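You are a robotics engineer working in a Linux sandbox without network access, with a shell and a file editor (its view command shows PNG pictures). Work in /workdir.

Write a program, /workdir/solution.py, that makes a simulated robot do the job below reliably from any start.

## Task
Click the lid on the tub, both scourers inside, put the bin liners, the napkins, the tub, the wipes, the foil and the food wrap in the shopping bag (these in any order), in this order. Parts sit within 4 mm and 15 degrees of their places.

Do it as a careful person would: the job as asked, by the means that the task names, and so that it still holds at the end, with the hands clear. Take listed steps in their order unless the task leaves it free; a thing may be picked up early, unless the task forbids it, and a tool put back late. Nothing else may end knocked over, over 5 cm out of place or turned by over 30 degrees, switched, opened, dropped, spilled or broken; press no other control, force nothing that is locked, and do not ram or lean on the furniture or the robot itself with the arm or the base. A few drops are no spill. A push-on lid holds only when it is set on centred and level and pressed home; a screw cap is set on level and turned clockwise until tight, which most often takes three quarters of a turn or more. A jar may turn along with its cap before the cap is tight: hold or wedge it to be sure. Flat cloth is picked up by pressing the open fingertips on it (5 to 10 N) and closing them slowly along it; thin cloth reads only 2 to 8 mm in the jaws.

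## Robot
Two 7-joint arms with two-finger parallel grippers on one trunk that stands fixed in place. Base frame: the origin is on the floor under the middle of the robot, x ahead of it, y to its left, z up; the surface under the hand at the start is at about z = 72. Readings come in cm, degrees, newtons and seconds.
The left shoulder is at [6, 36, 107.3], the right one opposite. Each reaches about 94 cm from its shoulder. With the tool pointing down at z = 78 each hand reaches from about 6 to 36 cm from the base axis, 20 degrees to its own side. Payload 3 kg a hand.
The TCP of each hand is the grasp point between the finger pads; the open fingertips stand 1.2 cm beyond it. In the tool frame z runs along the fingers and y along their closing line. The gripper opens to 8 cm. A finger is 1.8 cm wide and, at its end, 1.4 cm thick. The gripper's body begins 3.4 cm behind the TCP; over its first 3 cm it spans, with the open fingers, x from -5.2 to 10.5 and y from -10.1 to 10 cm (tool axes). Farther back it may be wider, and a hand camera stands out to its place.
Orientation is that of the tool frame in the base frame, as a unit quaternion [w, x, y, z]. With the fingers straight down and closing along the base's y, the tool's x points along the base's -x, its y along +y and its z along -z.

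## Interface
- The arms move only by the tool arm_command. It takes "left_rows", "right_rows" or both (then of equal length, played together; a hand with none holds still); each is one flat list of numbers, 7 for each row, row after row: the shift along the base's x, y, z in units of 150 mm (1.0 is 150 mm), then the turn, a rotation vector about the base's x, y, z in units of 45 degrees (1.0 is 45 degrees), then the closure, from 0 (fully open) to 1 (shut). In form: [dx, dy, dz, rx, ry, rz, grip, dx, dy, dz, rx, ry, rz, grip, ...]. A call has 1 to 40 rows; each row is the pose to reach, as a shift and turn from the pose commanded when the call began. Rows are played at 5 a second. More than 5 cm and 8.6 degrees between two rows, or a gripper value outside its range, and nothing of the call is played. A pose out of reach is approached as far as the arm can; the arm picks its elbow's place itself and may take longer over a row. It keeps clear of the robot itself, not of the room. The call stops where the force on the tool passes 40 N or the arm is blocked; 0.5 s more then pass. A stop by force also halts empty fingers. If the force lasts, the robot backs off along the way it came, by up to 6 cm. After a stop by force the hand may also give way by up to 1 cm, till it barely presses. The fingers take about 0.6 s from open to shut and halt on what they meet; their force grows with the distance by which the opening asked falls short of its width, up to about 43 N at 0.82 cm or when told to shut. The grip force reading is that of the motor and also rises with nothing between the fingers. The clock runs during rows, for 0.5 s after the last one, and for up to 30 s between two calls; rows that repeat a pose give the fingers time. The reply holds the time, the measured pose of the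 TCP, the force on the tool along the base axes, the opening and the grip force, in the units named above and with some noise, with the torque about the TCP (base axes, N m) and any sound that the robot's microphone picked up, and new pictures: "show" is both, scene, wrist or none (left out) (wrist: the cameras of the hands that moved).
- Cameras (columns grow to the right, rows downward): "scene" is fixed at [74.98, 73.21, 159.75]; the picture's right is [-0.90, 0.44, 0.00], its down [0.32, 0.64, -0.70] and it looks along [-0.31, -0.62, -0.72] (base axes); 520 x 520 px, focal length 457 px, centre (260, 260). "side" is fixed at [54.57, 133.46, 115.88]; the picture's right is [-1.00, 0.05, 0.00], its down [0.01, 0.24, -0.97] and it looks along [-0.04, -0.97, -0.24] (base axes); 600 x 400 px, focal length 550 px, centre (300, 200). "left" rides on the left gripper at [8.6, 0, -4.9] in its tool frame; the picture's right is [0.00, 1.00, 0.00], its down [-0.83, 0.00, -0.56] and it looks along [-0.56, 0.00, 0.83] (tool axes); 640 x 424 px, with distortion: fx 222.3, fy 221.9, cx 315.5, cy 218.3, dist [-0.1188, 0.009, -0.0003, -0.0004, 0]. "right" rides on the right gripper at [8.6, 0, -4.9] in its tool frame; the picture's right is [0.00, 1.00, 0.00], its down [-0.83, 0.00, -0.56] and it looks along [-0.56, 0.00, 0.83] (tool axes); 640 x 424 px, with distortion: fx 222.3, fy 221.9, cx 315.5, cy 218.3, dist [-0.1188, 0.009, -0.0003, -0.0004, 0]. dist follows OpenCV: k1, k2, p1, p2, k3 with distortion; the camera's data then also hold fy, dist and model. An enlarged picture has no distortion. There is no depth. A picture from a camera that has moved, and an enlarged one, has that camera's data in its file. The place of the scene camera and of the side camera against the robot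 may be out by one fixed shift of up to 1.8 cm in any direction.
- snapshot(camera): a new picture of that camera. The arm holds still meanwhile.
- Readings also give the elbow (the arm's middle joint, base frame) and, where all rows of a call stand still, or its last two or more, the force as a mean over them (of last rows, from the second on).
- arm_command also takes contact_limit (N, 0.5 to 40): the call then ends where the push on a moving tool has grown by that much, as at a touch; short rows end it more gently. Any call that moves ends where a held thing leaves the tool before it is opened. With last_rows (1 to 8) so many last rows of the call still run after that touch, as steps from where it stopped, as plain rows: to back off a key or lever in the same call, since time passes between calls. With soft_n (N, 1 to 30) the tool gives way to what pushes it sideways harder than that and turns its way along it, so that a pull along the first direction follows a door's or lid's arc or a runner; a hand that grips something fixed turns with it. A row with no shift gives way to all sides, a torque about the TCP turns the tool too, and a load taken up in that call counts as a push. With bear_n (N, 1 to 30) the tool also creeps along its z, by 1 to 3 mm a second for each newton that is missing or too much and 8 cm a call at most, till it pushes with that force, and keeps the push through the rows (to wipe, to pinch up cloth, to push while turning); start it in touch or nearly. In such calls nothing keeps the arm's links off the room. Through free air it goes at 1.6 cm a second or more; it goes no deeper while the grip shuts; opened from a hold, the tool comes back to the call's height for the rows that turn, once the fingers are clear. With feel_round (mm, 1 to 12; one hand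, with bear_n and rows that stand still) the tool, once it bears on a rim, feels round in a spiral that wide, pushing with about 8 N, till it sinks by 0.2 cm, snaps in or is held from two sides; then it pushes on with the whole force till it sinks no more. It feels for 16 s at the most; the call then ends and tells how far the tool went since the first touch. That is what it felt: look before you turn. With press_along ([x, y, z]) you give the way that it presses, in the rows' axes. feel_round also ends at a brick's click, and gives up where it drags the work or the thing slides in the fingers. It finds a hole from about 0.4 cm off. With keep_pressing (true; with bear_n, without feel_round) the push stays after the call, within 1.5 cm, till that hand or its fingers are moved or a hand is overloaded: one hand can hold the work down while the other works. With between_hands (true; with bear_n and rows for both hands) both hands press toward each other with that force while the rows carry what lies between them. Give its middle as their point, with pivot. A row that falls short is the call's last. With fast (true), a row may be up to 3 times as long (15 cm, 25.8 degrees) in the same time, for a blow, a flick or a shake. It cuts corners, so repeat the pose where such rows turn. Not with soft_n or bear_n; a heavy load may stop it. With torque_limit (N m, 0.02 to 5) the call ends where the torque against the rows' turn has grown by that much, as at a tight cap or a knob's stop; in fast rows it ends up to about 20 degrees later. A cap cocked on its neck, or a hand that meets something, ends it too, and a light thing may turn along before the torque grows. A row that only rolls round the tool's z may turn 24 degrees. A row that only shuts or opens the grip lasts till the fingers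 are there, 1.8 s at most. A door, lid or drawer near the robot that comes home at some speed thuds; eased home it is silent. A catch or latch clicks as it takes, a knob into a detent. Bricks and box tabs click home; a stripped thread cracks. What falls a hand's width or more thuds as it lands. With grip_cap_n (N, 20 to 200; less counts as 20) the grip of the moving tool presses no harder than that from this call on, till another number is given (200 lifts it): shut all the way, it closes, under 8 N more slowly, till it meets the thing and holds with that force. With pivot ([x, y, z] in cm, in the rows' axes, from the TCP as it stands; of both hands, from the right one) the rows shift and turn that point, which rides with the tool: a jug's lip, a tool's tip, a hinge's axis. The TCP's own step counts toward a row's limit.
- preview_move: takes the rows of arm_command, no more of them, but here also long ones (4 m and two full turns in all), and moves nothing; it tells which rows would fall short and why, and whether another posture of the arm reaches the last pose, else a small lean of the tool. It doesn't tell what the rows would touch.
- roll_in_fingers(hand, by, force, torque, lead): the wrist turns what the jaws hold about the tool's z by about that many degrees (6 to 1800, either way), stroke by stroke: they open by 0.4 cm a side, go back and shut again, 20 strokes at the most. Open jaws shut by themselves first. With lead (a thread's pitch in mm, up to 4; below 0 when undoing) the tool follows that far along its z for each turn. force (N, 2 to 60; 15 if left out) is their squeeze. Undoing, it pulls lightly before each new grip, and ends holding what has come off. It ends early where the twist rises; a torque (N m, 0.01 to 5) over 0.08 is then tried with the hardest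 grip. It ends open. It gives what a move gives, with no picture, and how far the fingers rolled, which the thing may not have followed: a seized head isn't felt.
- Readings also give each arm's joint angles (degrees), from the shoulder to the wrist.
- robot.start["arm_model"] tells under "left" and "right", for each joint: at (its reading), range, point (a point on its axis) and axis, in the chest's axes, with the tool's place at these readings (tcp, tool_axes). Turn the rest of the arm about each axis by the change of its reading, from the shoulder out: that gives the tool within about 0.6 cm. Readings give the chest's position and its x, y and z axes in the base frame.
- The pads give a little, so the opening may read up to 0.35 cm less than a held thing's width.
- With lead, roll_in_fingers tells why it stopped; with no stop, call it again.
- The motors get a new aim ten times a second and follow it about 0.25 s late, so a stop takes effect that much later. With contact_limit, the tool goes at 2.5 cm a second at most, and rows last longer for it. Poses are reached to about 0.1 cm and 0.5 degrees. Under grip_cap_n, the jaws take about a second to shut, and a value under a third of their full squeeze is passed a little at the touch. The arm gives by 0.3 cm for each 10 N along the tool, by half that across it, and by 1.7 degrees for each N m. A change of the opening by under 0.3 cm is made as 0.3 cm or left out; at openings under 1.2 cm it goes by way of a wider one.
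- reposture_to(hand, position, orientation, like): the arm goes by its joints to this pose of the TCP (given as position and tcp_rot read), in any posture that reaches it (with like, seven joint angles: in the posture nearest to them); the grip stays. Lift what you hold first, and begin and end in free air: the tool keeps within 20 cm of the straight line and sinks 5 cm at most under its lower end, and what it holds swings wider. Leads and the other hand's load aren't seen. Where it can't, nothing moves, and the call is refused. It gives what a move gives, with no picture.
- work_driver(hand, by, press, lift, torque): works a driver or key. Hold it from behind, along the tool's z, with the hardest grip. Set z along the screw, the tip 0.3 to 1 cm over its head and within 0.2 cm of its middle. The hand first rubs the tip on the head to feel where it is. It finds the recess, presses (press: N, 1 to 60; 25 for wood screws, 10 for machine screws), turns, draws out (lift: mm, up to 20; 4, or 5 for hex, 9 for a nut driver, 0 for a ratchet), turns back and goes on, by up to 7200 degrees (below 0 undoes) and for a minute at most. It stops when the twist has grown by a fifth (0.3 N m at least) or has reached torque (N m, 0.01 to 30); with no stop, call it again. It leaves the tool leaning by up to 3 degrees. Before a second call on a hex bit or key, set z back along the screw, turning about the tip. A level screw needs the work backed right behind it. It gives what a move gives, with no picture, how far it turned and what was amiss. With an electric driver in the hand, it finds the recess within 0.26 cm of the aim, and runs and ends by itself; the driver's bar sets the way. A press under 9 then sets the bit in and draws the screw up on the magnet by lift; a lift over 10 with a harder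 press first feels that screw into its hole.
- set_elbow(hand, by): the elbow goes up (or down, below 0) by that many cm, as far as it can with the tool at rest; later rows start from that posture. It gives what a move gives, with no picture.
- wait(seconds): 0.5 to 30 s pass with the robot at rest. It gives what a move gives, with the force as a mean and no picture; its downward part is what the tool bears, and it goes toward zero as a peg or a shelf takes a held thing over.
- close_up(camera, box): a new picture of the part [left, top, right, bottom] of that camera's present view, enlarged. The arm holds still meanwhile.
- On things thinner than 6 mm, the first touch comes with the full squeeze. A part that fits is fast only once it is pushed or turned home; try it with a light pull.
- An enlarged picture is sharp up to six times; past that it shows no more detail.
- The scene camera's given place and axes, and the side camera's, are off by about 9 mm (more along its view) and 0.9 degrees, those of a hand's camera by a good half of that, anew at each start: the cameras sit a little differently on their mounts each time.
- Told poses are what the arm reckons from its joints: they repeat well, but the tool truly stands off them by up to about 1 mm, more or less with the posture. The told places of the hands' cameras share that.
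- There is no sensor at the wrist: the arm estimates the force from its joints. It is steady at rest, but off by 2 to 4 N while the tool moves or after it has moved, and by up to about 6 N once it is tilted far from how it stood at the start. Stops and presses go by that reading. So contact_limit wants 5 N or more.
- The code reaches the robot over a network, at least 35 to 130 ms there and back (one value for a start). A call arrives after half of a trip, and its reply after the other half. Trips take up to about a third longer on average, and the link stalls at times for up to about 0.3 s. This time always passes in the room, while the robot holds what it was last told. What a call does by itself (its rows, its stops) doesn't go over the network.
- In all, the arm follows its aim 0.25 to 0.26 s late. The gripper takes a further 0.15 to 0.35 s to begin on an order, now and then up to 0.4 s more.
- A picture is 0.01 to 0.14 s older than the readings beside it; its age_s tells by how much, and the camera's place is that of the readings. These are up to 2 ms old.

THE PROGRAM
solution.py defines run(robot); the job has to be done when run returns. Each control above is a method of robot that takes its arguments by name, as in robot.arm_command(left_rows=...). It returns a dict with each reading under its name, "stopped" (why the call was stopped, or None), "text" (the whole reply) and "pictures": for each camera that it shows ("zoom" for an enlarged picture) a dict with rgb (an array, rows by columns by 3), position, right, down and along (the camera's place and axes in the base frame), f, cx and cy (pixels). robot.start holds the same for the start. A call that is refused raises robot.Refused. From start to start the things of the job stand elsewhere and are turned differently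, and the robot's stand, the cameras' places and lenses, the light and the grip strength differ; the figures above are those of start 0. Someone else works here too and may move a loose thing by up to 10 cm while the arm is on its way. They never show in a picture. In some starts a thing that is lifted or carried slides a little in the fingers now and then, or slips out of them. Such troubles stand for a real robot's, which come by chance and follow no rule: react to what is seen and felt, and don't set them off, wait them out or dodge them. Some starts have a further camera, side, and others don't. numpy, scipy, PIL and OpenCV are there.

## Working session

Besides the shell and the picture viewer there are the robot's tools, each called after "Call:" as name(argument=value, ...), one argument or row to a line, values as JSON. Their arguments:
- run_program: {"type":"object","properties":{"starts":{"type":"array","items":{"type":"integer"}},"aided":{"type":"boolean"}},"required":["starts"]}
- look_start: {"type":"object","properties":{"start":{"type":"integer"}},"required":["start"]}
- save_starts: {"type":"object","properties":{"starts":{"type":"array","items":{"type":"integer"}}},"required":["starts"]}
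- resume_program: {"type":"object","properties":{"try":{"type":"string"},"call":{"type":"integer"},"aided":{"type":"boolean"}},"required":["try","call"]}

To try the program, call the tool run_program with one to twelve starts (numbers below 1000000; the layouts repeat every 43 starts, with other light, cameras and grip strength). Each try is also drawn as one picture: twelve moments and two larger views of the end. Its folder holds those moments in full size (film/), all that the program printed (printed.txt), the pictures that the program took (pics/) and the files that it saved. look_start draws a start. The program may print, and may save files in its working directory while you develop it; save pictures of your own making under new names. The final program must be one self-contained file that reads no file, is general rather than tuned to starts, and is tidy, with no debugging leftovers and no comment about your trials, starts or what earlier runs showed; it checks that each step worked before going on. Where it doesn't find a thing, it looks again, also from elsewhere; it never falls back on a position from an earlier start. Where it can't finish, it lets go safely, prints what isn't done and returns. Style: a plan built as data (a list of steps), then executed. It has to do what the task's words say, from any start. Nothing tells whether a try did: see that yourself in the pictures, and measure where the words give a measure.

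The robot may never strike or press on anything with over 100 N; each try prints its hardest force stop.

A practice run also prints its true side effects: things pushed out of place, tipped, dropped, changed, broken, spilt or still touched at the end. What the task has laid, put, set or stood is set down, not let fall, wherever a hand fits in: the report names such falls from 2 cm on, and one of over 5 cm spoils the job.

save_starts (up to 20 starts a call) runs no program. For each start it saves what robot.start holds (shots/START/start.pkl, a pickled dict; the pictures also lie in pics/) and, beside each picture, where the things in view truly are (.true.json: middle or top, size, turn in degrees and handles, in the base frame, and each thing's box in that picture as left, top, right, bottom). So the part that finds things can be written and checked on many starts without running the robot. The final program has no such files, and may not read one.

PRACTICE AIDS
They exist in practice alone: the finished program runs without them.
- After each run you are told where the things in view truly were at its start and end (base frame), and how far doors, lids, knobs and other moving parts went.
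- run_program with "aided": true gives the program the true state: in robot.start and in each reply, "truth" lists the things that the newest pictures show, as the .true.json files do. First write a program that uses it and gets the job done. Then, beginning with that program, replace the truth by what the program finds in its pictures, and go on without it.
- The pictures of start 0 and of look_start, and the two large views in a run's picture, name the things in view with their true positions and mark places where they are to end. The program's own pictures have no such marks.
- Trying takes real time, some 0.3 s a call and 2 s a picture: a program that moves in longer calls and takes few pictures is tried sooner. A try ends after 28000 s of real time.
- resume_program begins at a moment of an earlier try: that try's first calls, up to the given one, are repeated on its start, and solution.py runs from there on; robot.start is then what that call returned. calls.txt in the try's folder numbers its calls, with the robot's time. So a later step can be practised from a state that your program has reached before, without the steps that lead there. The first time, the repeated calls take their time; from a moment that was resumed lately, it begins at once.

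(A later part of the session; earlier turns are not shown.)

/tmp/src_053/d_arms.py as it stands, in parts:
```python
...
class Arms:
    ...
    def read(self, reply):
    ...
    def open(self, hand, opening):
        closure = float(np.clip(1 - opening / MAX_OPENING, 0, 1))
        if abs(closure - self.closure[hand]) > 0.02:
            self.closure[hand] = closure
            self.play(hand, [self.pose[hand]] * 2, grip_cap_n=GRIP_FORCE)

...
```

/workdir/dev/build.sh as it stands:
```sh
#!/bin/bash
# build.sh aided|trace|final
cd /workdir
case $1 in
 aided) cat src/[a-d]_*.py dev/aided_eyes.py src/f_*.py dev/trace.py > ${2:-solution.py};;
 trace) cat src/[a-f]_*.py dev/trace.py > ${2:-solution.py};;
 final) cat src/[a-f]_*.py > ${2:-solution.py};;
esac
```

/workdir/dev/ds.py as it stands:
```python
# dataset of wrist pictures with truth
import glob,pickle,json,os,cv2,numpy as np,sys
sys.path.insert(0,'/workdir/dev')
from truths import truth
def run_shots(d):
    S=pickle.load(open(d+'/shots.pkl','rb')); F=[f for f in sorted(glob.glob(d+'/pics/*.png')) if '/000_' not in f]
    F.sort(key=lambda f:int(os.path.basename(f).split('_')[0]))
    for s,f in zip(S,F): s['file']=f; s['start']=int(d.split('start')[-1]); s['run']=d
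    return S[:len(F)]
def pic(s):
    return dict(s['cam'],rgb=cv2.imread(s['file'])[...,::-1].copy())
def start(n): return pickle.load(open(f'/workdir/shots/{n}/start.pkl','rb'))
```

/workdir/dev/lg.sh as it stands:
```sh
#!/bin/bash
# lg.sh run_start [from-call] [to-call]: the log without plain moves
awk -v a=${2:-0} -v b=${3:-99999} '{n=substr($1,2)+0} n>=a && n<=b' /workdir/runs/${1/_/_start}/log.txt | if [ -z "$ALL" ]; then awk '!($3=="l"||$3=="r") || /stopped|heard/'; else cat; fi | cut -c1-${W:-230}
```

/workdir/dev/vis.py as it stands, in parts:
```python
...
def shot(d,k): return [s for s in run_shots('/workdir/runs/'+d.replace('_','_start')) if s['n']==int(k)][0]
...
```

View /workdir/runs/054_start66/film.png

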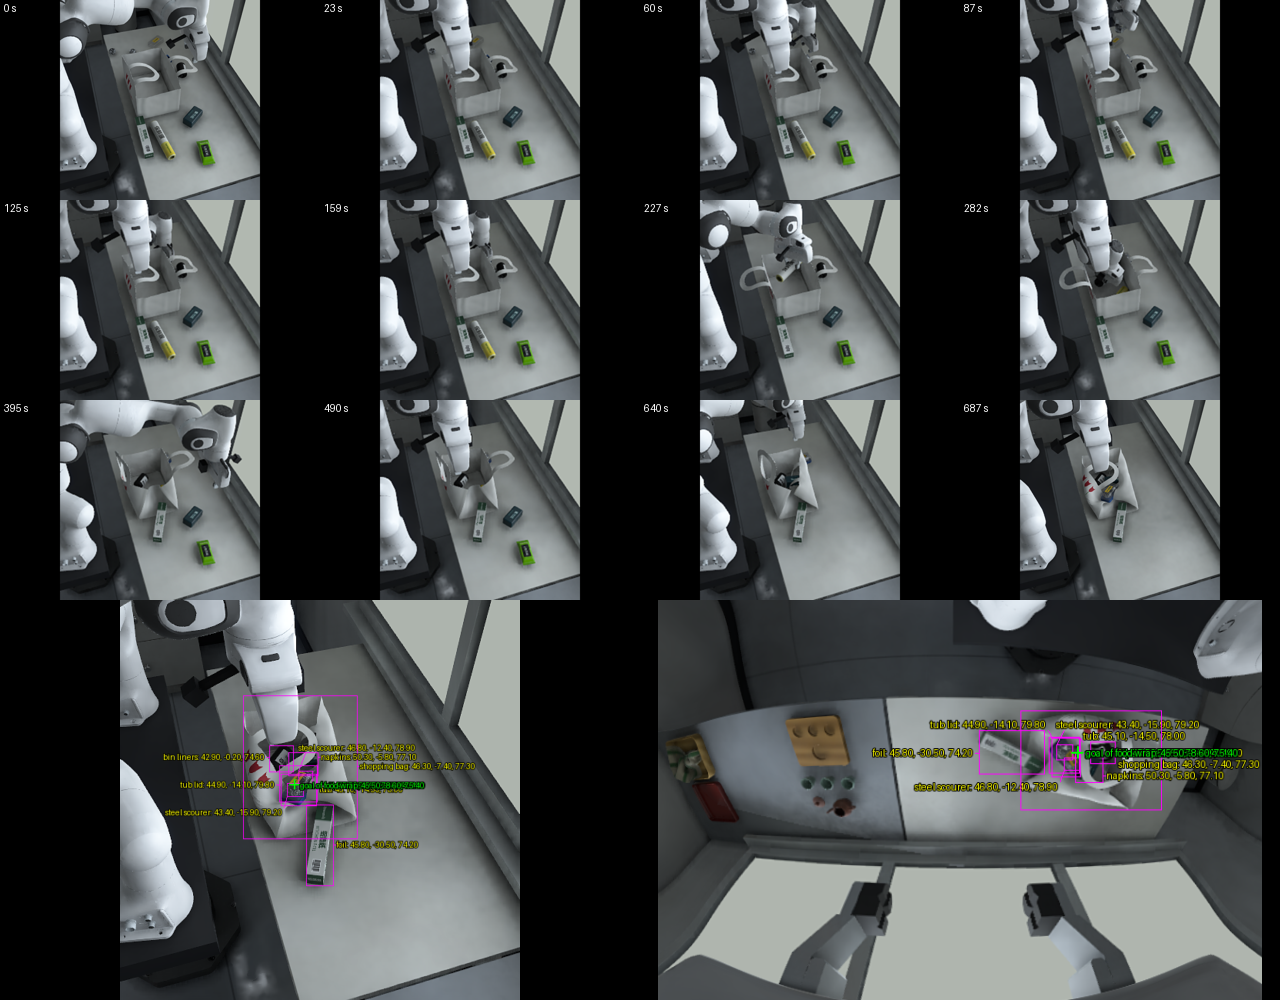

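```bash
cd /workdir; for s in 55 59 63 64 65; do echo "=== $s"; dev/lg.sh 054_$s | grep -v 'preview\|viewpoint' | grep -B5 -A5 'PRINT Setback' | cut -c1-240; done
```

```text
=== 55
#13 t=21.3 transfer 1.1s tub left c2.2 [69.8 23.9 73.6] y71 p15 r0 o8.0 1.2 step[0. 0.]
#15 t=31.4 seen 0.4s lid (64.2,37.8,49) d0.32 e0.29; first sc (50.9,34.3,-8) d0.31 e0.32; tub (69.6,23.1,71) d0.25 e0.32; bin line (80.6,18.4,17) d0.27 e0.24; second s (52.7,19.5,-0) d0.27 e0.34   
#17 t=31.4 transfer 0.1s tub left c2.0 [70.  24.3 73.6] y71 p15 r0 o8.0 1.2 step[0. 0.]
#19 t=34.1 seen 1.9s first sc (51.0,34.2,-8) d0.31 e0.36; tub (69.4,23.2,71) d0.15 e0.09; bin line (80.4,18.5,17) d0.21 e0.08; second s (52.7,19.7,-1) d0.23 e0.32   
#21 t=34.1 transfer 0.1s tub left c1.7 [69.8 24.4 73.6] y71 p15 r0 o8.0 1.2 step[0. 0.]
#25 t=46.3 PRINT Setback: the fingers missed the tub
#25 t=46.3 ===== recover []
#28 t=51.6 seen 0.7s lid (64.3,37.9,49) d0.32 e0.27; tub (72.1,32.9,72) d0.29 e0.32; bin line (80.4,18.5,17) d0.21 e0.09; second s (52.7,19.7,-1) d0.23 e0.34   
#28 t=51.6 ===== seat_scourer [1]
#30 t=51.6 transfer 0.1s first scourer left c0.3 [51.  34.3 74.6] y60 p0 r0 o6.8 0.0 step[0. 0.]
#32 t=54.7 seen 1.3s lid (64.2,37.9,49) d0.32 e0.25; first sc (50.9,34.4,-9) d0.24 e0.38; second s (52.6,19.6,-1) d0.23 e0.18   
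=== 59
#246 t=389.5 seen 0.1s foil (36.7,-70.1,102) d0.24 e0.11; napkins (59.2,-52.5,37) d0.39 e0.21   
#248 t=389.5 transfer 0.0s foil right c0.7 [ 36.7 -70.1  75.3] y102 p0 r0 o6.8 0.0 step[0. 0.]
#250 t=391.7 seen 0.4s foil (36.7,-70.0,102) d0.16 e0.11   
#252 t=391.7 transfer 0.0s foil right c0.7 [ 36.7 -70.   75.3] y102 p0 r0 o6.8 0.0 step[0. 0.]
#256 t=397.9 r 12 [36.74, -69.96, 77.44] F [1.3, 1.7, 1.7] w 6.84 ff 0.0 q [-31, 23, -14, 143, 21, 16, -166] {'contact_limit': 8} stopped in row 7 (right hand): the force on the tool changed by as much as was asked; the commanded 
#256 t=397.9 PRINT Setback: the fingers met something over the foil
#256 t=397.9 ===== recover []
#257 t=398.6 r 10 [36.72, -69.92, 77.43] F [1.6, 0.8, 0.8] w 6.84 ff 0.0 q [-30, 23, -14, 143, 21, 16, -166]  stopped in row 1 (right hand): the force on the tool passed its limit at 40 N (the readings are from after the stop); th
#257 t=398.6 PRINT Setback: the right hand stopped: stopped in row 1 (right hand): the force on the tool passed its limit at 40 N (the readings are from after the stop); the commanded pose is now the measured one
#257 t=398.6 ===== recover []
#260 t=402.5 seen 0.3s foil (39.2,-64.5,102) d0.27 e0.30; napkins (59.3,-52.5,37) d0.39 e0.28   
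#260 t=402.5 ===== put_in_bag ['foil']
#262 t=402.5 transfer 0.1s foil right c0.7 [ 39.2 -64.5  75.3] y102 p0 r0 o6.8 0.0 step[0. 0.]
#264 t=404.4 seen 0.1s foil (39.1,-64.5,102) d0.24 e0.26; napkins (59.3,-52.5,37) d0.38 e0.29   
=== 63
#229 t=315.3 seen 0.4s foil (33.6,-40.1,85) d0.24 e0.09; wipes (48.6,-49.0,95) d0.23 e0.39; napkins (62.8,-21.9,83) d0.32 e0.39   
#231 t=315.3 transfer 0.1s foil right c2.0 [ 33.6 -40.1  75.3] y85 p0 r0 o6.8 0.0 step[8. 0.]
#233 t=317.7 seen 1.7s wipes (48.6,-49.0,94) d0.23 e0.35   
#235 t=317.7 transfer 0.1s foil right c2.0 [ 33.6 -40.1  75.3] y85 p0 r0 o6.8 0.0 step[8. 0.]
#242 t=332.4 r 6 [38.88, -40.1, 81.3] F [0.1, -0.1, -0.3] w 2.52 ff 0.0 q [34, 4, -38, 167, 12, 10, -101]  stopped in row 4 (right hand): the held thing left the tool; the commanded pose is now the measured one
#242 t=332.4 PRINT Setback: the right hand stopped: stopped in row 4 (right hand): the held thing left the tool; the commanded pose is now the measured one
#242 t=332.4 ===== recover []
#246 t=337.7 seen 0.8s wipes (48.6,-49.0,94) d0.23 e0.39; napkins (62.9,-21.9,83) d0.32 e0.36; foil (35.7,-39.9,86) d0.24 e0.30   
#246 t=337.7 ===== fold_handle_out []
#249 t=341.4 seen 0.7s @food wr (42.2,-10.4,39) d0.23 e0.92!!; @bin lin (38.7,4.8,43) d0.23 e0.60; bag (41.7,-3.2,0) d0.30 e0.96!!  droop [] 
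#249 t=341.4 ===== put_in_bag ['foil']
=== 64
#306 t=436.3 transfer 0.1s napkins right c4.5 [ 72.5 -15.   74.8] y27 p0 r0 o8.0 0.0 step[-5.7 -5.7]
#311 t=446.1 r 2 [72.4, -14.98, 74.76] F [-1.3, 0.2, 1.0] w 4.42 ff 3.0 q [21, 53, -4, 88, 5, 40, -13]  stopped in row 2 (right hand): the held thing left the tool; the commanded pose is now the measured one
#315 t=450.2 placement 0.0s napkins right c3.3 [51.3  3.8 79.5] y0 p0 r0 o6.3 0.0 step[-1.5 -0.8]
#318 t=454.6 seen 0.2s @bin lin (44.7,7.9,41) d0.23 e1.22!!; @wipes (47.1,-3.4,171) d0.22 e0.60   
#318 t=454.6 placement 0.0s napkins None
#318 t=454.6 PRINT Setback: there is no way into the bag for the napkins, held as it is
#318 t=454.6 ===== recover []
#318 t=454.6 free_spots 14.4s napkins ('left', 'right') 80
#319 t=454.6 placement 1.5s napkins right c1.2 [ 67.8 -17.8  74.8] y0 p0 r0 o8.0 0.0 step[0. 0.]
#321 t=473.2 seen 0.6s    
#322 t=473.2 placement 1.3s napkins right c1.2 [ 67.8 -17.8  74.8] y0 p0 r0 o8.0 0.0 step[0. 0.]
=== 65
#240 t=319.3 seen 0.6s wipes (67.0,-41.3,93) d0.24 e0.05   
#242 t=319.3 transfer 0.0s wipes right c1.2 [ 67.  -41.3  74. ] y-87 p0 r0 o8.0 0.0 step[0. 0.]
#244 t=322.1 seen 0.3s wipes (67.0,-41.3,94) d0.16 e0.04   
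#246 t=322.1 transfer 0.0s wipes right c1.1 [ 67.  -41.3  74. ] y-86 p0 r0 o8.0 0.0 step[0. 0.]
#253 t=333.4 r 3 [66.97, -41.3, 81.28] F [1.3, -0.5, -0.5] w 4.59 ff 0.0 q [10, 34, -15, 113, 14, 35, 73]  stopped in row 3 (right hand): the held thing left the tool; the commanded pose is now the measured one
#253 t=333.4 PRINT Setback: the right hand stopped: stopped in row 3 (right hand): the held thing left the tool; the commanded pose is now the measured one
#253 t=333.4 ===== recover []
#256 t=336.7 seen 0.9s wipes (67.2,-41.9,93) d0.24 e0.15   
#256 t=336.7 ===== fold_handle_out []
#259 t=340.9 seen 0.6s @foil (41.9,-3.3,42) d0.24 e0.50; bag (41.8,-4.3,-0) d0.30 e0.91!!  droop [] 
#259 t=340.9 ===== put_in_bag ['wipes']
--
#338 t=436.9 seen 0.1s    
#340 t=436.9 transfer 0.0s closed tub left c0.3 [35.4 21.2 75.6] y-101 p0 r0 o8.0 0.0 step[0. 0.]
#342 t=439.2 seen 0.0s closed t (35.4,21.2,78) d0.16 e0.21   
#344 t=439.2 transfer 0.0s closed tub left c0.2 [35.4 21.2 75.6] y-102 p0 r0 o8.0 0.0 step[0. 0.]
#350 t=448.7 l 3 [35.41, 21.12, 79.25] F [0.5, -2.2, 0.5] w 5.53 ff 0.0 q [-1, 10, 25, 160, -53, 23, -27]  stopped in row 3 (left hand): the held thing left the tool; the commanded pose is now the measured one
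#350 t=448.7 PRINT Setback: the closed tub slipped out
#350 t=448.7 ===== recover []
#353 t=452.6 seen 0.2s closed t (35.4,21.4,79) d0.24 e0.20   
#353 t=452.6 ===== fold_handle_out []
#356 t=455.3 seen 0.1s @wipes (42.7,-8.3,171) d0.22 e0.78!!; @napkins (45.6,0.2,2) d0.21 e0.81!!; bag (41.6,-3.5,-0) d0.30 e0.77  droop [] 
#356 t=455.3 ===== put_in_bag ['closed tub']
```

```bash
cd /workdir; grep -l -i "left the tool\|slipped" runs/0{3,4,5}*/log.txt | while read f; do echo $f; grep -h "left the tool" $f | grep -v PRINT | cut -c1-130; grep -h "slipped" $f | cut -c1-100; done; ls -d runs/04[0-9]* runs/05* | wc -l
```

```text
runs/040_start0/log.txt
#288 t=397.8 r 2 [78.67, -22.65, 74.77] F [1.6, 0.0, -0.9] w 4.39 ff 2.7  stopped in row 2 (right hand): the held thing left the t
#325 t=443.6 r 19 [50.58, -4.56, 98.0] F [-1.2, -0.5, -1.4] w 4.71 ff 2.8  stopped in row 19 (right hand): the held thing left the
runs/040_start8/log.txt
#274 t=361.1 r 2 [73.85, -13.92, 74.86] F [3.3, 2.3, 0.7] w 4.32 ff 3.6  stopped in row 2 (right hand): the held thing left the to
runs/041_start1/log.txt
#278 t=372.0 r 2 [60.99, -35.05, 74.81] F [-1.6, 0.6, 0.5] w 4.42 ff 2.9  stopped in row 2 (right hand): the held thing left the t
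#311 t=410.8 r 3 [54.37, -56.81, 74.46] F [0.1, 0.2, -2.3] w 4.71 ff 4.5  stopped in row 1 (right hand): the held thing left the t
runs/041_start3/log.txt
#317 t=444.6 r 8 [68.33, -26.37, 76.16] F [-2.6, 0.7, -1.2] w 4.43 ff 2.4 {'contact_limit': 8} stopped in row 1 (right hand): the 
runs/041_start4/log.txt
#283 t=399.8 r 11 [64.64, 7.73, 89.78] F [1.8, 0.4, 0.3] w 4.4 ff 2.0  stopped in row 4 (right hand): the held thing left the tool
runs/041_start5/log.txt
#351 t=437.5 r 3 [64.9, -68.84, 81.21] F [-1.3, 1.4, -2.6] w 4.71 ff 4.5  stopped in row 3 (right hand): the held thing left the t
runs/041_start6/log.txt
#257 t=323.9 l 3 [60.93, 35.35, 79.24] F [-0.4, 0.9, 0.3] w 5.53 ff 0.1  stopped in row 3 (left hand): the held thing left the too
#257 t=323.9 PRINT Setback: the closed tub slipped out
runs/042_start10/log.txt
#297 t=371.1 l 6 [65.92, 6.7, 83.23] F [0.3, 0.4, -1.3] w 4.41 ff 2.9  stopped in row 1 (left hand): the held thing left the tool;
#325 t=404.6 l 2 [53.61, 6.92, 73.96] F [-0.3, -0.3, 0.2] w 4.06 ff 6.4  stopped in row 2 (left hand): the held thing left the too
runs/042_start11/log.txt
#353 t=484.3 r 2 [69.79, -49.83, 74.32] F [0.5, 0.9, 1.0] w 4.84 ff 3.6  stopped in row 2 (right hand): the held thing left the to
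runs/042_start13/log.txt
#98 t=129.8 PRINT Setback: the lid slipped out
runs/042_start14/log.txt
#163 t=214.6 l 2 [68.82, 25.0, 74.34] F [-1.5, -0.6, 1.2] w 5.3 ff 23.0  stopped in row 2 (left hand): the held thing left the too
#364 t=496.1 r 2 [72.45, -21.62, 74.73] F [0.2, 0.8, 1.1] w 4.35 ff 3.0  stopped in row 2 (right hand): the held thing left the to
#396 t=532.1 r 2 [68.73, -40.47, 74.07] F [0.3, 1.7, 2.4] w 4.69 ff 5.2  stopped in row 2 (right hand): the held thing left the to
runs/042_start15/log.txt
#31 t=41.4 l 6 [66.36, 37.41, 77.02] F [1.5, 0.2, 0.9] w 1.27 ff 0.0  stopped in row 6 (left hand): the held thing left the tool; 
#314 t=413.1 r 2 [89.44, -45.26, 74.03] F [1.3, -2.8, 1.1] w 4.02 ff 7.2  stopped in row 2 (right hand): the held thing left the t
#317 t=416.8 PRINT Setback: the wipes slipped out
runs/042_start16/log.txt
#81 t=106.1 l 2 [41.09, 11.63, 74.33] F [0.1, 0.3, 3.0] w 5.28 ff 28.7  stopped in row 2 (left hand): the held thing left the tool
runs/042_start9/log.txt
#573 t=818.8 r 2 [89.13, -16.7, 75.09] F [0.2, 2.3, 2.0] w 4.4 ff 3.2  stopped in row 1 (right hand): the held thing left the tool
#611 t=857.5 r 2 [77.63, -16.29, 74.82] F [2.6, 1.5, 1.8] w 4.4 ff 2.7  stopped in row 2 (right hand): the held thing left the too
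runs/045_start10/log.txt
#293 t=362.6 l 3 [65.88, 6.72, 80.34] F [0.8, -0.5, -2.8] w 4.42 ff 3.4  stopped in row 2 (left hand): the held thing left the too
#294 t=363.2 l 2 [65.9, 6.65, 81.13] F [0.1, 0.3, -1.8] w 4.42 ff 3.0  stopped in row 2 (left hand): the held thing left the tool;
runs/045_start15/log.txt
#71 t=87.0 l 2 [54.87, 35.85, 74.19] F [0.8, 0.7, -0.8] w 5.37 ff 20.1  stopped in row 2 (left hand): the held thing left the tool
#236 t=320.1 r 3 [88.02, -36.63, 77.46] F [0.8, -0.7, -0.1] w 4.7 ff 3.7  stopped in row 3 (right hand): the held thing left the t
runs/045_start16/log.txt
#81 t=105.5 l 2 [41.11, 11.66, 74.21] F [-0.4, 0.8, 1.9] w 5.28 ff 28.9  stopped in row 2 (left hand): the held thing left the too
#253 t=356.9 r 2 [57.53, -66.81, 74.0] F [0.4, -0.7, 0.6] w 4.71 ff 5.3  stopped in row 2 (right hand): the held thing left the to
runs/045_start19/log.txt
#82 t=98.9 l 2 [57.39, 39.85, 74.22] F [-1.7, -2.3, 1.3] w 5.26 ff 29.1  stopped in row 2 (left hand): the held thing left the too
#268 t=345.1 r 2 [62.95, -39.46, 74.03] F [0.4, 1.3, 0.9] w 4.72 ff 4.8  stopped in row 2 (right hand): the held thing left the to
#300 t=382.3 r 2 [80.03, -18.09, 74.82] F [1.0, 1.0, -2.1] w 4.36 ff 3.1  stopped in row 1 (right hand): the held thing left the t
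runs/045_start20/log.txt
#92 t=122.8 l 2 [31.04, 22.12, 74.23] F [0.2, -0.1, 0.5] w 5.63 ff 3.4  stopped in row 2 (left hand): the held thing left the tool
#287 t=403.5 r 2 [63.3, -22.28, 74.77] F [2.2, 1.2, 0.3] w 4.32 ff 3.5  stopped in row 2 (right hand): the held thing left the too
runs/045_start21/log.txt
#110 t=133.0 l 2 [51.12, 41.98, 74.31] F [0.0, 0.3, 2.4] w 5.38 ff 22.8  stopped in row 2 (left hand): the held thing left the too
#282 t=371.9 r 2 [54.69, -42.87, 74.0] F [0.0, 1.2, 2.2] w 4.6 ff 5.8  stopped in row 2 (right hand): the held thing left the tool
runs/045_start22/log.txt
#237 t=316.1 r 2 [67.07, -41.18, 73.97] F [-1.6, 3.0, 0.4] w 4.7 ff 4.5  stopped in row 2 (right hand): the held thing left the to
#296 t=383.5 r 3 [58.83, -26.12, 81.59] F [-0.2, 2.4, -1.7] w 4.42 ff 3.1  stopped in row 3 (right hand): the held thing left the 
runs/045_start23/log.txt
#287 t=380.7 r 3 [65.22, -30.6, 77.99] F [-0.4, 0.2, 0.2] w 4.43 ff 2.8  stopped in row 3 (right hand): the held thing left the to
runs/045_start9/log.txt
#84 t=115.7 l 2 [79.21, 24.27, 74.52] F [-0.5, 1.2, 1.5] w 5.96 ff 15.2  stopped in row 2 (left hand): the held thing left the too
#293 t=409.2 r 2 [66.81, -30.43, 73.94] F [2.4, 0.6, 1.2] w 4.03 ff 6.3  stopped in row 2 (right hand): the held thing left the to
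#344 t=467.3 r 3 [89.15, -16.78, 78.73] F [1.4, 3.1, 1.0] w 4.4 ff 2.7  stopped in row 3 (right hand): the held thing left the too
runs/048_start19/log.txt
#305 t=393.7 r 2 [62.91, -39.39, 74.02] F [0.8, 0.6, 0.1] w 4.72 ff 4.8  stopped in row 2 (right hand): the held thing left the to
#340 t=432.5 r 2 [80.09, -18.18, 74.86] F [2.6, 0.1, 1.1] w 4.36 ff 3.1  stopped in row 1 (right hand): the held thing left the to
runs/048_start23/log.txt
#302 t=391.4 r 2 [65.21, -30.62, 74.82] F [0.4, -0.4, 2.9] w 4.36 ff 3.8  stopped in row 1 (right hand): the held thing left the t
runs/048_start25/log.txt
#79 t=91.6 l 2 [74.23, 15.17, 74.13] F [-2.1, -1.7, 0.3] w 5.64 ff 5.1  stopped in row 2 (left hand): the held thing left the tool
#257 t=318.4 r 2 [59.35, -47.81, 74.07] F [0.0, -1.7, 2.3] w 4.65 ff 4.9  stopped in row 2 (right hand): the held thing left the t
runs/048_start26/log.txt
#149 t=193.2 l 2 [63.43, 28.22, 74.23] F [0.0, 0.5, -1.0] w 5.25 ff 28.2  stopped in row 2 (left hand): the held thing left the to
runs/048_start27/log.txt
#276 t=404.5 r 2 [59.18, -65.96, 73.93] F [-1.0, 2.2, -0.4] w 4.03 ff 7.2  stopped in row 2 (right hand): the held thing left the 
runs/048_start28/log.txt
#90 t=115.0 l 2 [46.33, 33.4, 74.21] F [1.2, 1.9, 0.6] w 5.36 ff 22.0  stopped in row 2 (left hand): the held thing left the tool;
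runs/052_start24/log.txt
#93 t=111.9 l 2 [53.04, 40.2, 74.24] F [-1.7, 2.0, 0.9] w 5.54 ff 20.2 q [22, 32, -20, 137, 41, 17, 17]  stopped in row 2 (left ha
#271 t=340.8 r 3 [82.91, -40.38, 74.21] F [-0.7, -0.3, 0.9] w 4.06 ff 6.6 q [18, 77, -40, 56, 45, 61, 83]  stopped in row 1 (right
#383 t=478.0 r 2 [71.85, -29.27, 74.81] F [-0.8, 0.8, 0.3] w 4.42 ff 3.3 q [32, 53, -29, 96, 37, 41, 38]  stopped in row 2 (right 
#272 t=342.0 PRINT Setback: the wipes slipped out
runs/052_start26/log.txt
#317 t=431.2 r 2 [83.73, -33.87, 74.78] F [1.0, 0.3, 0.1] w 4.35 ff 3.0 q [-7, 71, 15, 54, -17, 56, -26]  stopped in row 2 (right 
runs/052_start69/log.txt
#120 t=172.1 l 2 [63.65, 28.19, 74.22] F [-1.3, -0.4, 0.2] w 5.41 ff 1.9 q [-18, 43, 24, 115, -35, 29, -150]  stopped in row 2 (le
#26 t=49.7 PRINT Setback: the tub slipped out
runs/053_start43/log.txt
#266 t=362.0 r 3 [79.47, -46.44, 74.49] F [-1.0, -0.2, -0.3] w 4.7 ff 4.2 q [-4, 59, -2, 78, -20, 39, -97]  stopped in row 1 (righ
#300 t=404.0 r 2 [78.67, -22.78, 74.85] F [0.1, 0.3, 0.6] w 4.4 ff 3.2 q [9, 60, 2, 73, -2, 47, -35]  stopped in row 1 (right hand
runs/053_start44/log.txt
#255 t=336.9 r 2 [54.45, -56.81, 73.98] F [-2.1, 0.5, 0.2] w 4.72 ff 5.3 q [-52, 38, 24, 126, -39, 23, 18]  stopped in row 2 (righ
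runs/053_start46/log.txt
#77 t=88.7 l 2 [39.76, 34.34, 74.22] F [-0.9, -1.2, 0.2] w 5.34 ff 26.5 q [2, 21, 1, 162, 1, -4, 35]  stopped in row 2 (left hand)
#251 t=324.4 r 2 [69.08, -47.74, 73.98] F [0.0, -1.6, 0.4] w 4.7 ff 4.4 q [-22, 47, 12, 102, -17, 32, 25]  stopped in row 2 (right
#379 t=477.5 r 2 [39.38, 24.69, 74.18] F [-1.3, 0.3, 1.0] w 5.66 ff 5.2 q [30, 62, 38, 86, -47, 48, -64]  stopped in row 2 (right 
runs/053_start47/log.txt
#250 t=324.1 r 3 [81.5, -22.15, 80.23] F [0.3, 2.3, -2.2] w 4.73 ff 3.9 q [7, 61, 5, 63, -6, 56, -65]  stopped in row 3 (right han
runs/053_start50/log.txt
#77 t=103.6 l 2 [64.07, 24.32, 74.2] F [-1.3, -0.5, 0.6] w 5.3 ff 24.7 q [6, 40, 5, 115, -7, 25, -14]  stopped in row 2 (left hand
#276 t=388.9 r 6 [57.17, -50.12, 98.08] F [-1.5, 0.7, 1.3] w 4.68 ff 0.0 q [25, 5, -40, 128, 4, 48, 3]  stopped in row 6 (right ha
#296 t=409.9 r 2 [51.89, -52.24, 74.03] F [-1.1, -1.0, 0.3] w 4.69 ff 4.3 q [7, 34, -21, 134, 38, 18, -13]  stopped in row 2 (righ
#216 t=314.9 PRINT Setback: the foil slipped out
runs/053_start51/log.txt
#293 t=381.4 r 6 [55.88, -36.64, 92.98] F [-0.2, 1.6, 0.2] w 4.77 ff 3.0 q [58, 8, -59, 137, 10, 40, -64]  stopped in row 5 (right
runs/053_start52/log.txt
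#305 t=430.4 r 2 [66.83, -30.56, 74.05] F [-1.0, -2.5, 2.9] w 4.71 ff 5.0 q [22, 44, -16, 110, 24, 30, -5]  stopped in row 2 (righ
runs/053_start53/log.txt
#281 t=359.5 l 2 [53.31, 6.75, 74.01] F [-0.6, 0.5, 1.0] w 4.0 ff 6.7 q [70, 45, -34, 119, 50, 32, -100]  stopped in row 2 (left h
runs/053_start54/log.txt
#265 t=361.5 r 2 [70.36, -48.72, 73.98] F [-1.1, -0.8, 0.3] w 3.98 ff 7.2 q [118, -77, -117, 94, -77, 63, -43]  stopped in row 2 (
runs/054_start58/log.txt
#336 t=432.8 r 2 [79.98, -25.06, 74.82] F [0.2, -0.5, 2.7] w 4.34 ff 3.0 q [8, 61, -3, 72, 24, 47, -98]  stopped in row 1 (right h
runs/054_start59/log.txt
#375 t=543.2 r 1 [49.47, -26.66, 97.99] F [0.9, 1.2, -0.2] w 4.42 ff 2.5 q [40, -11, -28, 145, -8, 46, 18]  stopped in row 1 (righ
#378 t=548.6 r 10 [50.6, -25.73, 79.67] F [2.7, 1.4, 1.2] w 4.42 ff 2.7 q [35, 20, -18, 144, 20, 18, -1] {'contact_limit': 8} stop
runs/054_start60/log.txt
#112 t=178.5 l 2 [55.75, -1.19, 74.28] F [-0.1, 0.3, -0.8] w 5.66 ff 3.1 q [33, 43, 3, 108, -5, 29, -118]  stopped in row 2 (left 
#113 t=180.0 l 2 [55.73, -1.2, 74.3] F [0.1, -0.1, -1.7] w 5.66 ff 2.7 q [33, 43, 4, 108, -5, 29, -118]  stopped in row 2 (left ha
#114 t=181.0 l 2 [55.76, -1.22, 74.33] F [-0.6, 0.7, 0.5] w 5.26 ff 22.8 q [33, 43, 4, 108, -5, 29, -118]  stopped in row 2 (left 
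#282 t=403.6 r 2 [56.4, -87.85, 74.04] F [0.8, -1.2, 0.7] w 4.72 ff 4.5 q [-33, 60, -17, 78, 20, 45, -112]  stopped in row 2 (righ
runs/054_start62/log.txt
#286 t=356.4 r 3 [79.99, -18.02, 78.33] F [-0.8, -0.6, -1.1] w 4.4 ff 2.4 q [161, -82, -116, 62, -69, 72, 2]  stopped in row 3 (ri
runs/054_start63/log.txt
#242 t=332.4 r 6 [38.88, -40.1, 81.3] F [0.1, -0.1, -0.3] w 2.52 ff 0.0 q [34, 4, -38, 167, 12, 10, -101]  stopped in row 4 (right
#333 t=442.1 r 3 [63.18, -22.85, 77.19] F [0.0, -0.1, 0.4] w 4.41 ff 3.0 q [23, 36, -10, 117, 44, 29, -108]  stopped in row 3 (rig
runs/054_start64/log.txt
#311 t=446.1 r 2 [72.4, -14.98, 74.76] F [-1.3, 0.2, 1.0] w 4.42 ff 3.0 q [21, 53, -4, 88, 5, 40, -13]  stopped in row 2 (right ha
#352 t=510.0 r 2 [68.9, -17.75, 74.82] F [-0.8, -1.3, 0.6] w 4.32 ff 3.0 q [23, 45, -7, 110, -1, 11, 21]  stopped in row 2 (right 
runs/054_start65/log.txt
#253 t=333.4 r 3 [66.97, -41.3, 81.28] F [1.3, -0.5, -0.5] w 4.59 ff 0.0 q [10, 34, -15, 113, 14, 35, 73]  stopped in row 3 (right
#275 t=358.3 r 3 [67.25, -41.8, 77.64] F [0.0, 1.2, -1.4] w 4.77 ff 3.8 q [9, 39, -14, 110, 16, 32, 71]  stopped in row 3 (right h
#284 t=368.0 r 10 [42.56, -8.23, 93.96] F [1.4, 0.2, -0.3] w 4.8 ff 2.6 q [35, -3, 2, 144, 0, 39, 47]  stopped in row 3 (right han
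#350 t=448.7 l 3 [35.41, 21.12, 79.25] F [0.5, -2.2, 0.5] w 5.53 ff 0.0 q [-1, 10, 25, 160, -53, 23, -27]  stopped in row 3 (left 
#350 t=448.7 PRINT Setback: the closed tub slipped out
runs/054_start66/log.txt
#229 t=322.7 r 6 [41.63, -42.28, 97.74] F [0.6, -0.8, 0.1] w 2.63 ff 0.1 q [27, -31, -39, 158, -25, 50, -80]  heard: thud stopped 
#255 t=350.9 r 9 [46.27, -27.09, 97.95] F [0.3, 0.1, -0.8] w 2.63 ff 0.1 q [40, -18, -29, 150, -12, 46, -46]  stopped in row 5 (ri
73
```

```bash
cd /workdir; cat dev/vis.py | head -40; cat dev/m.py; ls runs/054_start66/pics | head -5; ls runs/054_start66/pics | wc -l; ls runs/054_start66/film
```

```text
# vis.py name:run_start:call[:t] ... : picture crop | cues, with the outline tracked from the truth (red); for new-style runs
exec(open('/workdir/dev/eye.py').read())
def shot(d,k): return [s for s in run_shots('/workdir/runs/'+d.replace('_','_start')) if s['n']==int(k)][0]
def sight_of(s):
    w=world_of(s); w.table=Solid(**s['table']); v=View(pic(s),Pose(**s['pose']),s['mount']); return Sight(v,w,s['width'],load_of(s))
def truth_of(s,name,near=None):
    key={'second scourer':'first scourer','closed tub':'tub'}.get(name,name); C=[so for n,so in map(true_solid,s['truth'] or []) if n==key]
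    if not C: return near
    so=min(C,key=lambda so:np.linalg.norm(so.centre-near.centre) if near else 0); return KINDS[name].at(*so.centre[:2],so.yaw,so.bottom)
if __name__=='__main__' and 'NOVIS' not in globals():
  L=[]
  for a in sys.argv[1:]:
    name,d,k=a.split(':'); s=shot(d,k); name=[n for n in KINDS if n.startswith(name)][0]; S=sight_of(s); v,w=S.view,S.world
    old=w.loose.get(name) or (w.from_bag(w.packed[name]) if name in w.packed else None); so=truth_of(s,name,old); m=S.track(name,so)
    parts=[match(v,[p],lambda x:(about(2,m.solid.yaw),m.solid.centre),[0.],[1.],S.clear_view(name),1).score for p in LOOKS[name]]
    print(a,f'merit {m.merit:.2f} seen {m.seen:.2f} doubt {m.solid.doubt:.2f}',np.round(parts,2),'off',m.solid.centre-so.centre,'true',so.centre,so.yaw,'belief',old and old.centre)
    im=(np.clip(v.rgb*.6,0,1)**.8*255).astype(np.uint8)[...,::-1].copy(); ims=[im]+[cv2.cvtColor((np.clip(v.cue(c) if c not in('edge','dark','light') else v.light/3+.7,0,1)*255).astype(np.uint8),cv2.COLOR_GRAY2BGR) for c,_ in (LOOKS[name]*2)[:2]]
    uv=v.project(so.surface(3)).clip(0,[640,424]); lo,hi=uv.min(0),uv.max(0); r=int((hi-lo).max()*1.5+10); k=280/r; c=(lo+hi)/2; P=[]
    for x in ims:
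        x=cv2.resize(cv2.getRectSubPix(x,(r,r),tuple(c)),(280,280),interpolation=cv2.INTER_CUBIC)
        for _,C in LOOKS[name]:
            for u in (v.project(v.outline(m.solid.outer(C),60)[0])-c)*k+140: cv2.circle(x,tuple(int(q) for q in u.clip(-9,999)),1,(0,0,255),-1)
        P.append(x)
    cv2.putText(P[0],f'{a} {m.merit:.2f}',(3,14),0,.5,(0,255,255),1); L.append(np.hstack(P))
  while len(L)%2: L.append(L[0]*0)
  cv2.imwrite('/tmp/a.png',np.vstack([np.hstack(L[i:i+2]) for i in range(0,len(L),2)]))
import cv2,numpy as np,sys
# m.py out ncols scale files...
out=sys.argv[1]; n=int(sys.argv[2]); sc=float(sys.argv[3])
ims=[cv2.imread(f) for f in sys.argv[4:]]
H=max(i.shape[0] for i in ims); W=max(i.shape[1] for i in ims)
L=[]
for f,i in zip(sys.argv[4:],ims):
    c=np.zeros((H,W,3),np.uint8); c[:i.shape[0],:i.shape[1]]=i
    c=cv2.resize(c,None,fx=sc,fy=sc,interpolation=cv2.INTER_AREA if sc<1 else cv2.INTER_CUBIC)
    cv2.putText(c,f.split('/')[-1][:-4],(3,14),0,0.5,(0,255,255),1); L.append(c)
while len(L)%n: L.append(L[0]*0)
cv2.imwrite(out,np.vstack([np.hstack(L[i:i+n]) for i in range(0,len(L),n)]))
000_left.json
000_left.png
000_right.json
000_right.png
000_scene.json
206
00_0s.png
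01_23s.png
02_60s.png
03_87s.png
04_125s.png
05_159s.png
06_227s.png
07_282s.png
08_395s.png
09_490s.png
10_640s.png
11_687s.png
```

```bash
cd /workdir; cat dev/eye.py; cat > /tmp/v1.py <<'EOF'
NOVIS=1
exec(open('/workdir/dev/vis.py').read())
import sys
d=sys.argv[1]; L=[]
for k in sys.argv[2:]:
    s=shot(d,k); im=pic(s)['rgb'][...,::-1].copy(); im=(np.clip(im/np.percentile(im,99),0,1)**.8*255).astype(np.uint8); cv2.putText(im,k,(3,14),0,.5,(0,255,255),1); L.append(im)
while len(L)%2: L.append(L[0]*0)
cv2.imwrite('/tmp/a.png',np.vstack([np.hstack(L[i:i+2]) for i in range(0,len(L),2)]))
EOF
cp /tmp/v1.py dev/shots.py; python3 dev/shots.py 054_66 243 260 275 331 376 392
```

```text
import sys,os,pickle,importlib.util,numpy as np,time
sys.path.insert(0,'/workdir/dev')
os.system(f'/workdir/dev/build.sh final /tmp/es{os.getpid()}.py')
sp=importlib.util.spec_from_file_location('es',f'/tmp/es{os.getpid()}.py'); M=importlib.util.module_from_spec(sp); sys.modules['es']=M; sp.loader.exec_module(M)
from es import *
from ds import *
cv2.setNumThreads(1)
np.set_printoptions(precision=2,suppress=True,linewidth=200)
TRUE_NAMES={'tub lid':'lid','steel scourer':'first scourer'}
def true_solid(t):
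    n=TRUE_NAMES.get(t['name'],t['name'])
    if n not in KINDS: return n,None
    yaw=t.get('yaw',0)+(90 if n in('wipes','food wrap','bin liners') else 0)
    if 'corners' in t:
        c=np.array(t['corners']); yaw=bearing(max([c[1]-c[0]+c[2]-c[3],c[2]-c[1]+c[3]-c[0]],key=np.linalg.norm))
    return n,Solid(vec(*t['centre']),yaw,vec(*KINDS[n].size),KINDS[n].roll)
def start_pose(s,h):
    w,x,y,z=s[h+'_tcp_rot']; turn=Rotation.from_quat([x,y,z,w])*Rotation.from_matrix(FINGERS_DOWN.T); yaw,roll,pitch=turn.as_euler('ZXY',degrees=True)
    return Pose(vec(*s[h+'_position']),yaw,pitch,roll)
NOMOUNT=np.zeros(4)
def runs(pat='01[024]_* 029_*'): return sorted(d for p in pat.split() for d in glob.glob('/workdir/runs/'+p))
AX=vec(-.56,0,.83)
def calib(v,q,g=(0,0,0,0),sp=(.8,.8,.8,1.2),rounds=5):
    x,y0,y1,z0,z1=q
    parts=[('dark',np.array([(x,s*(4+y),z) for y in(y0,y1) for z in(z0,z1)])) for s in(1,-1)]
    def place(a):
        R=Rotation.from_rotvec(a[3]*AX,degrees=True).as_matrix().T
        return v.pose.axes@R, v.pose.at+v.pose.axes@(CAMERA_AT-R@(CAMERA_AT+a[:3]))
    return match(v,parts,place,g,sp,lambda p:True,rounds)
def mount_of(a): return a
def draw(v,parts,turn,shift,im,col=(0,0,255),k=1):
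    for c,P in parts:
        for u,w in v.project(v.outline(P@turn.T+shift,60)[0]):
            if abs(u)<2000 and abs(w)<2000: cv2.circle(im,(int(u*k+k/2),int(w*k+k/2)),1,col,-1)
def world_of(s):
    w=World(); w.bag=Solid(**s['bag']); w.table=TABLE.at(w.bag.centre[0]+10.8,w.bag.centre[1],0)
    w.loose={n:Solid(**x) for n,x in s['loose'].items()}; w.seated=dict(s['seated'])
    for n,x in s['packed'].items(): w.pack(n,Solid(**x))
    w.covered='closed tub' in(*w.loose,*w.packed,s['load'] and s['load'][0]); return w
def load_of(s): return s['load'] and Load(s['load'][0],KINDS[s['load'][0]].at(0,0,0),Grip(**s['load'][1]))
```

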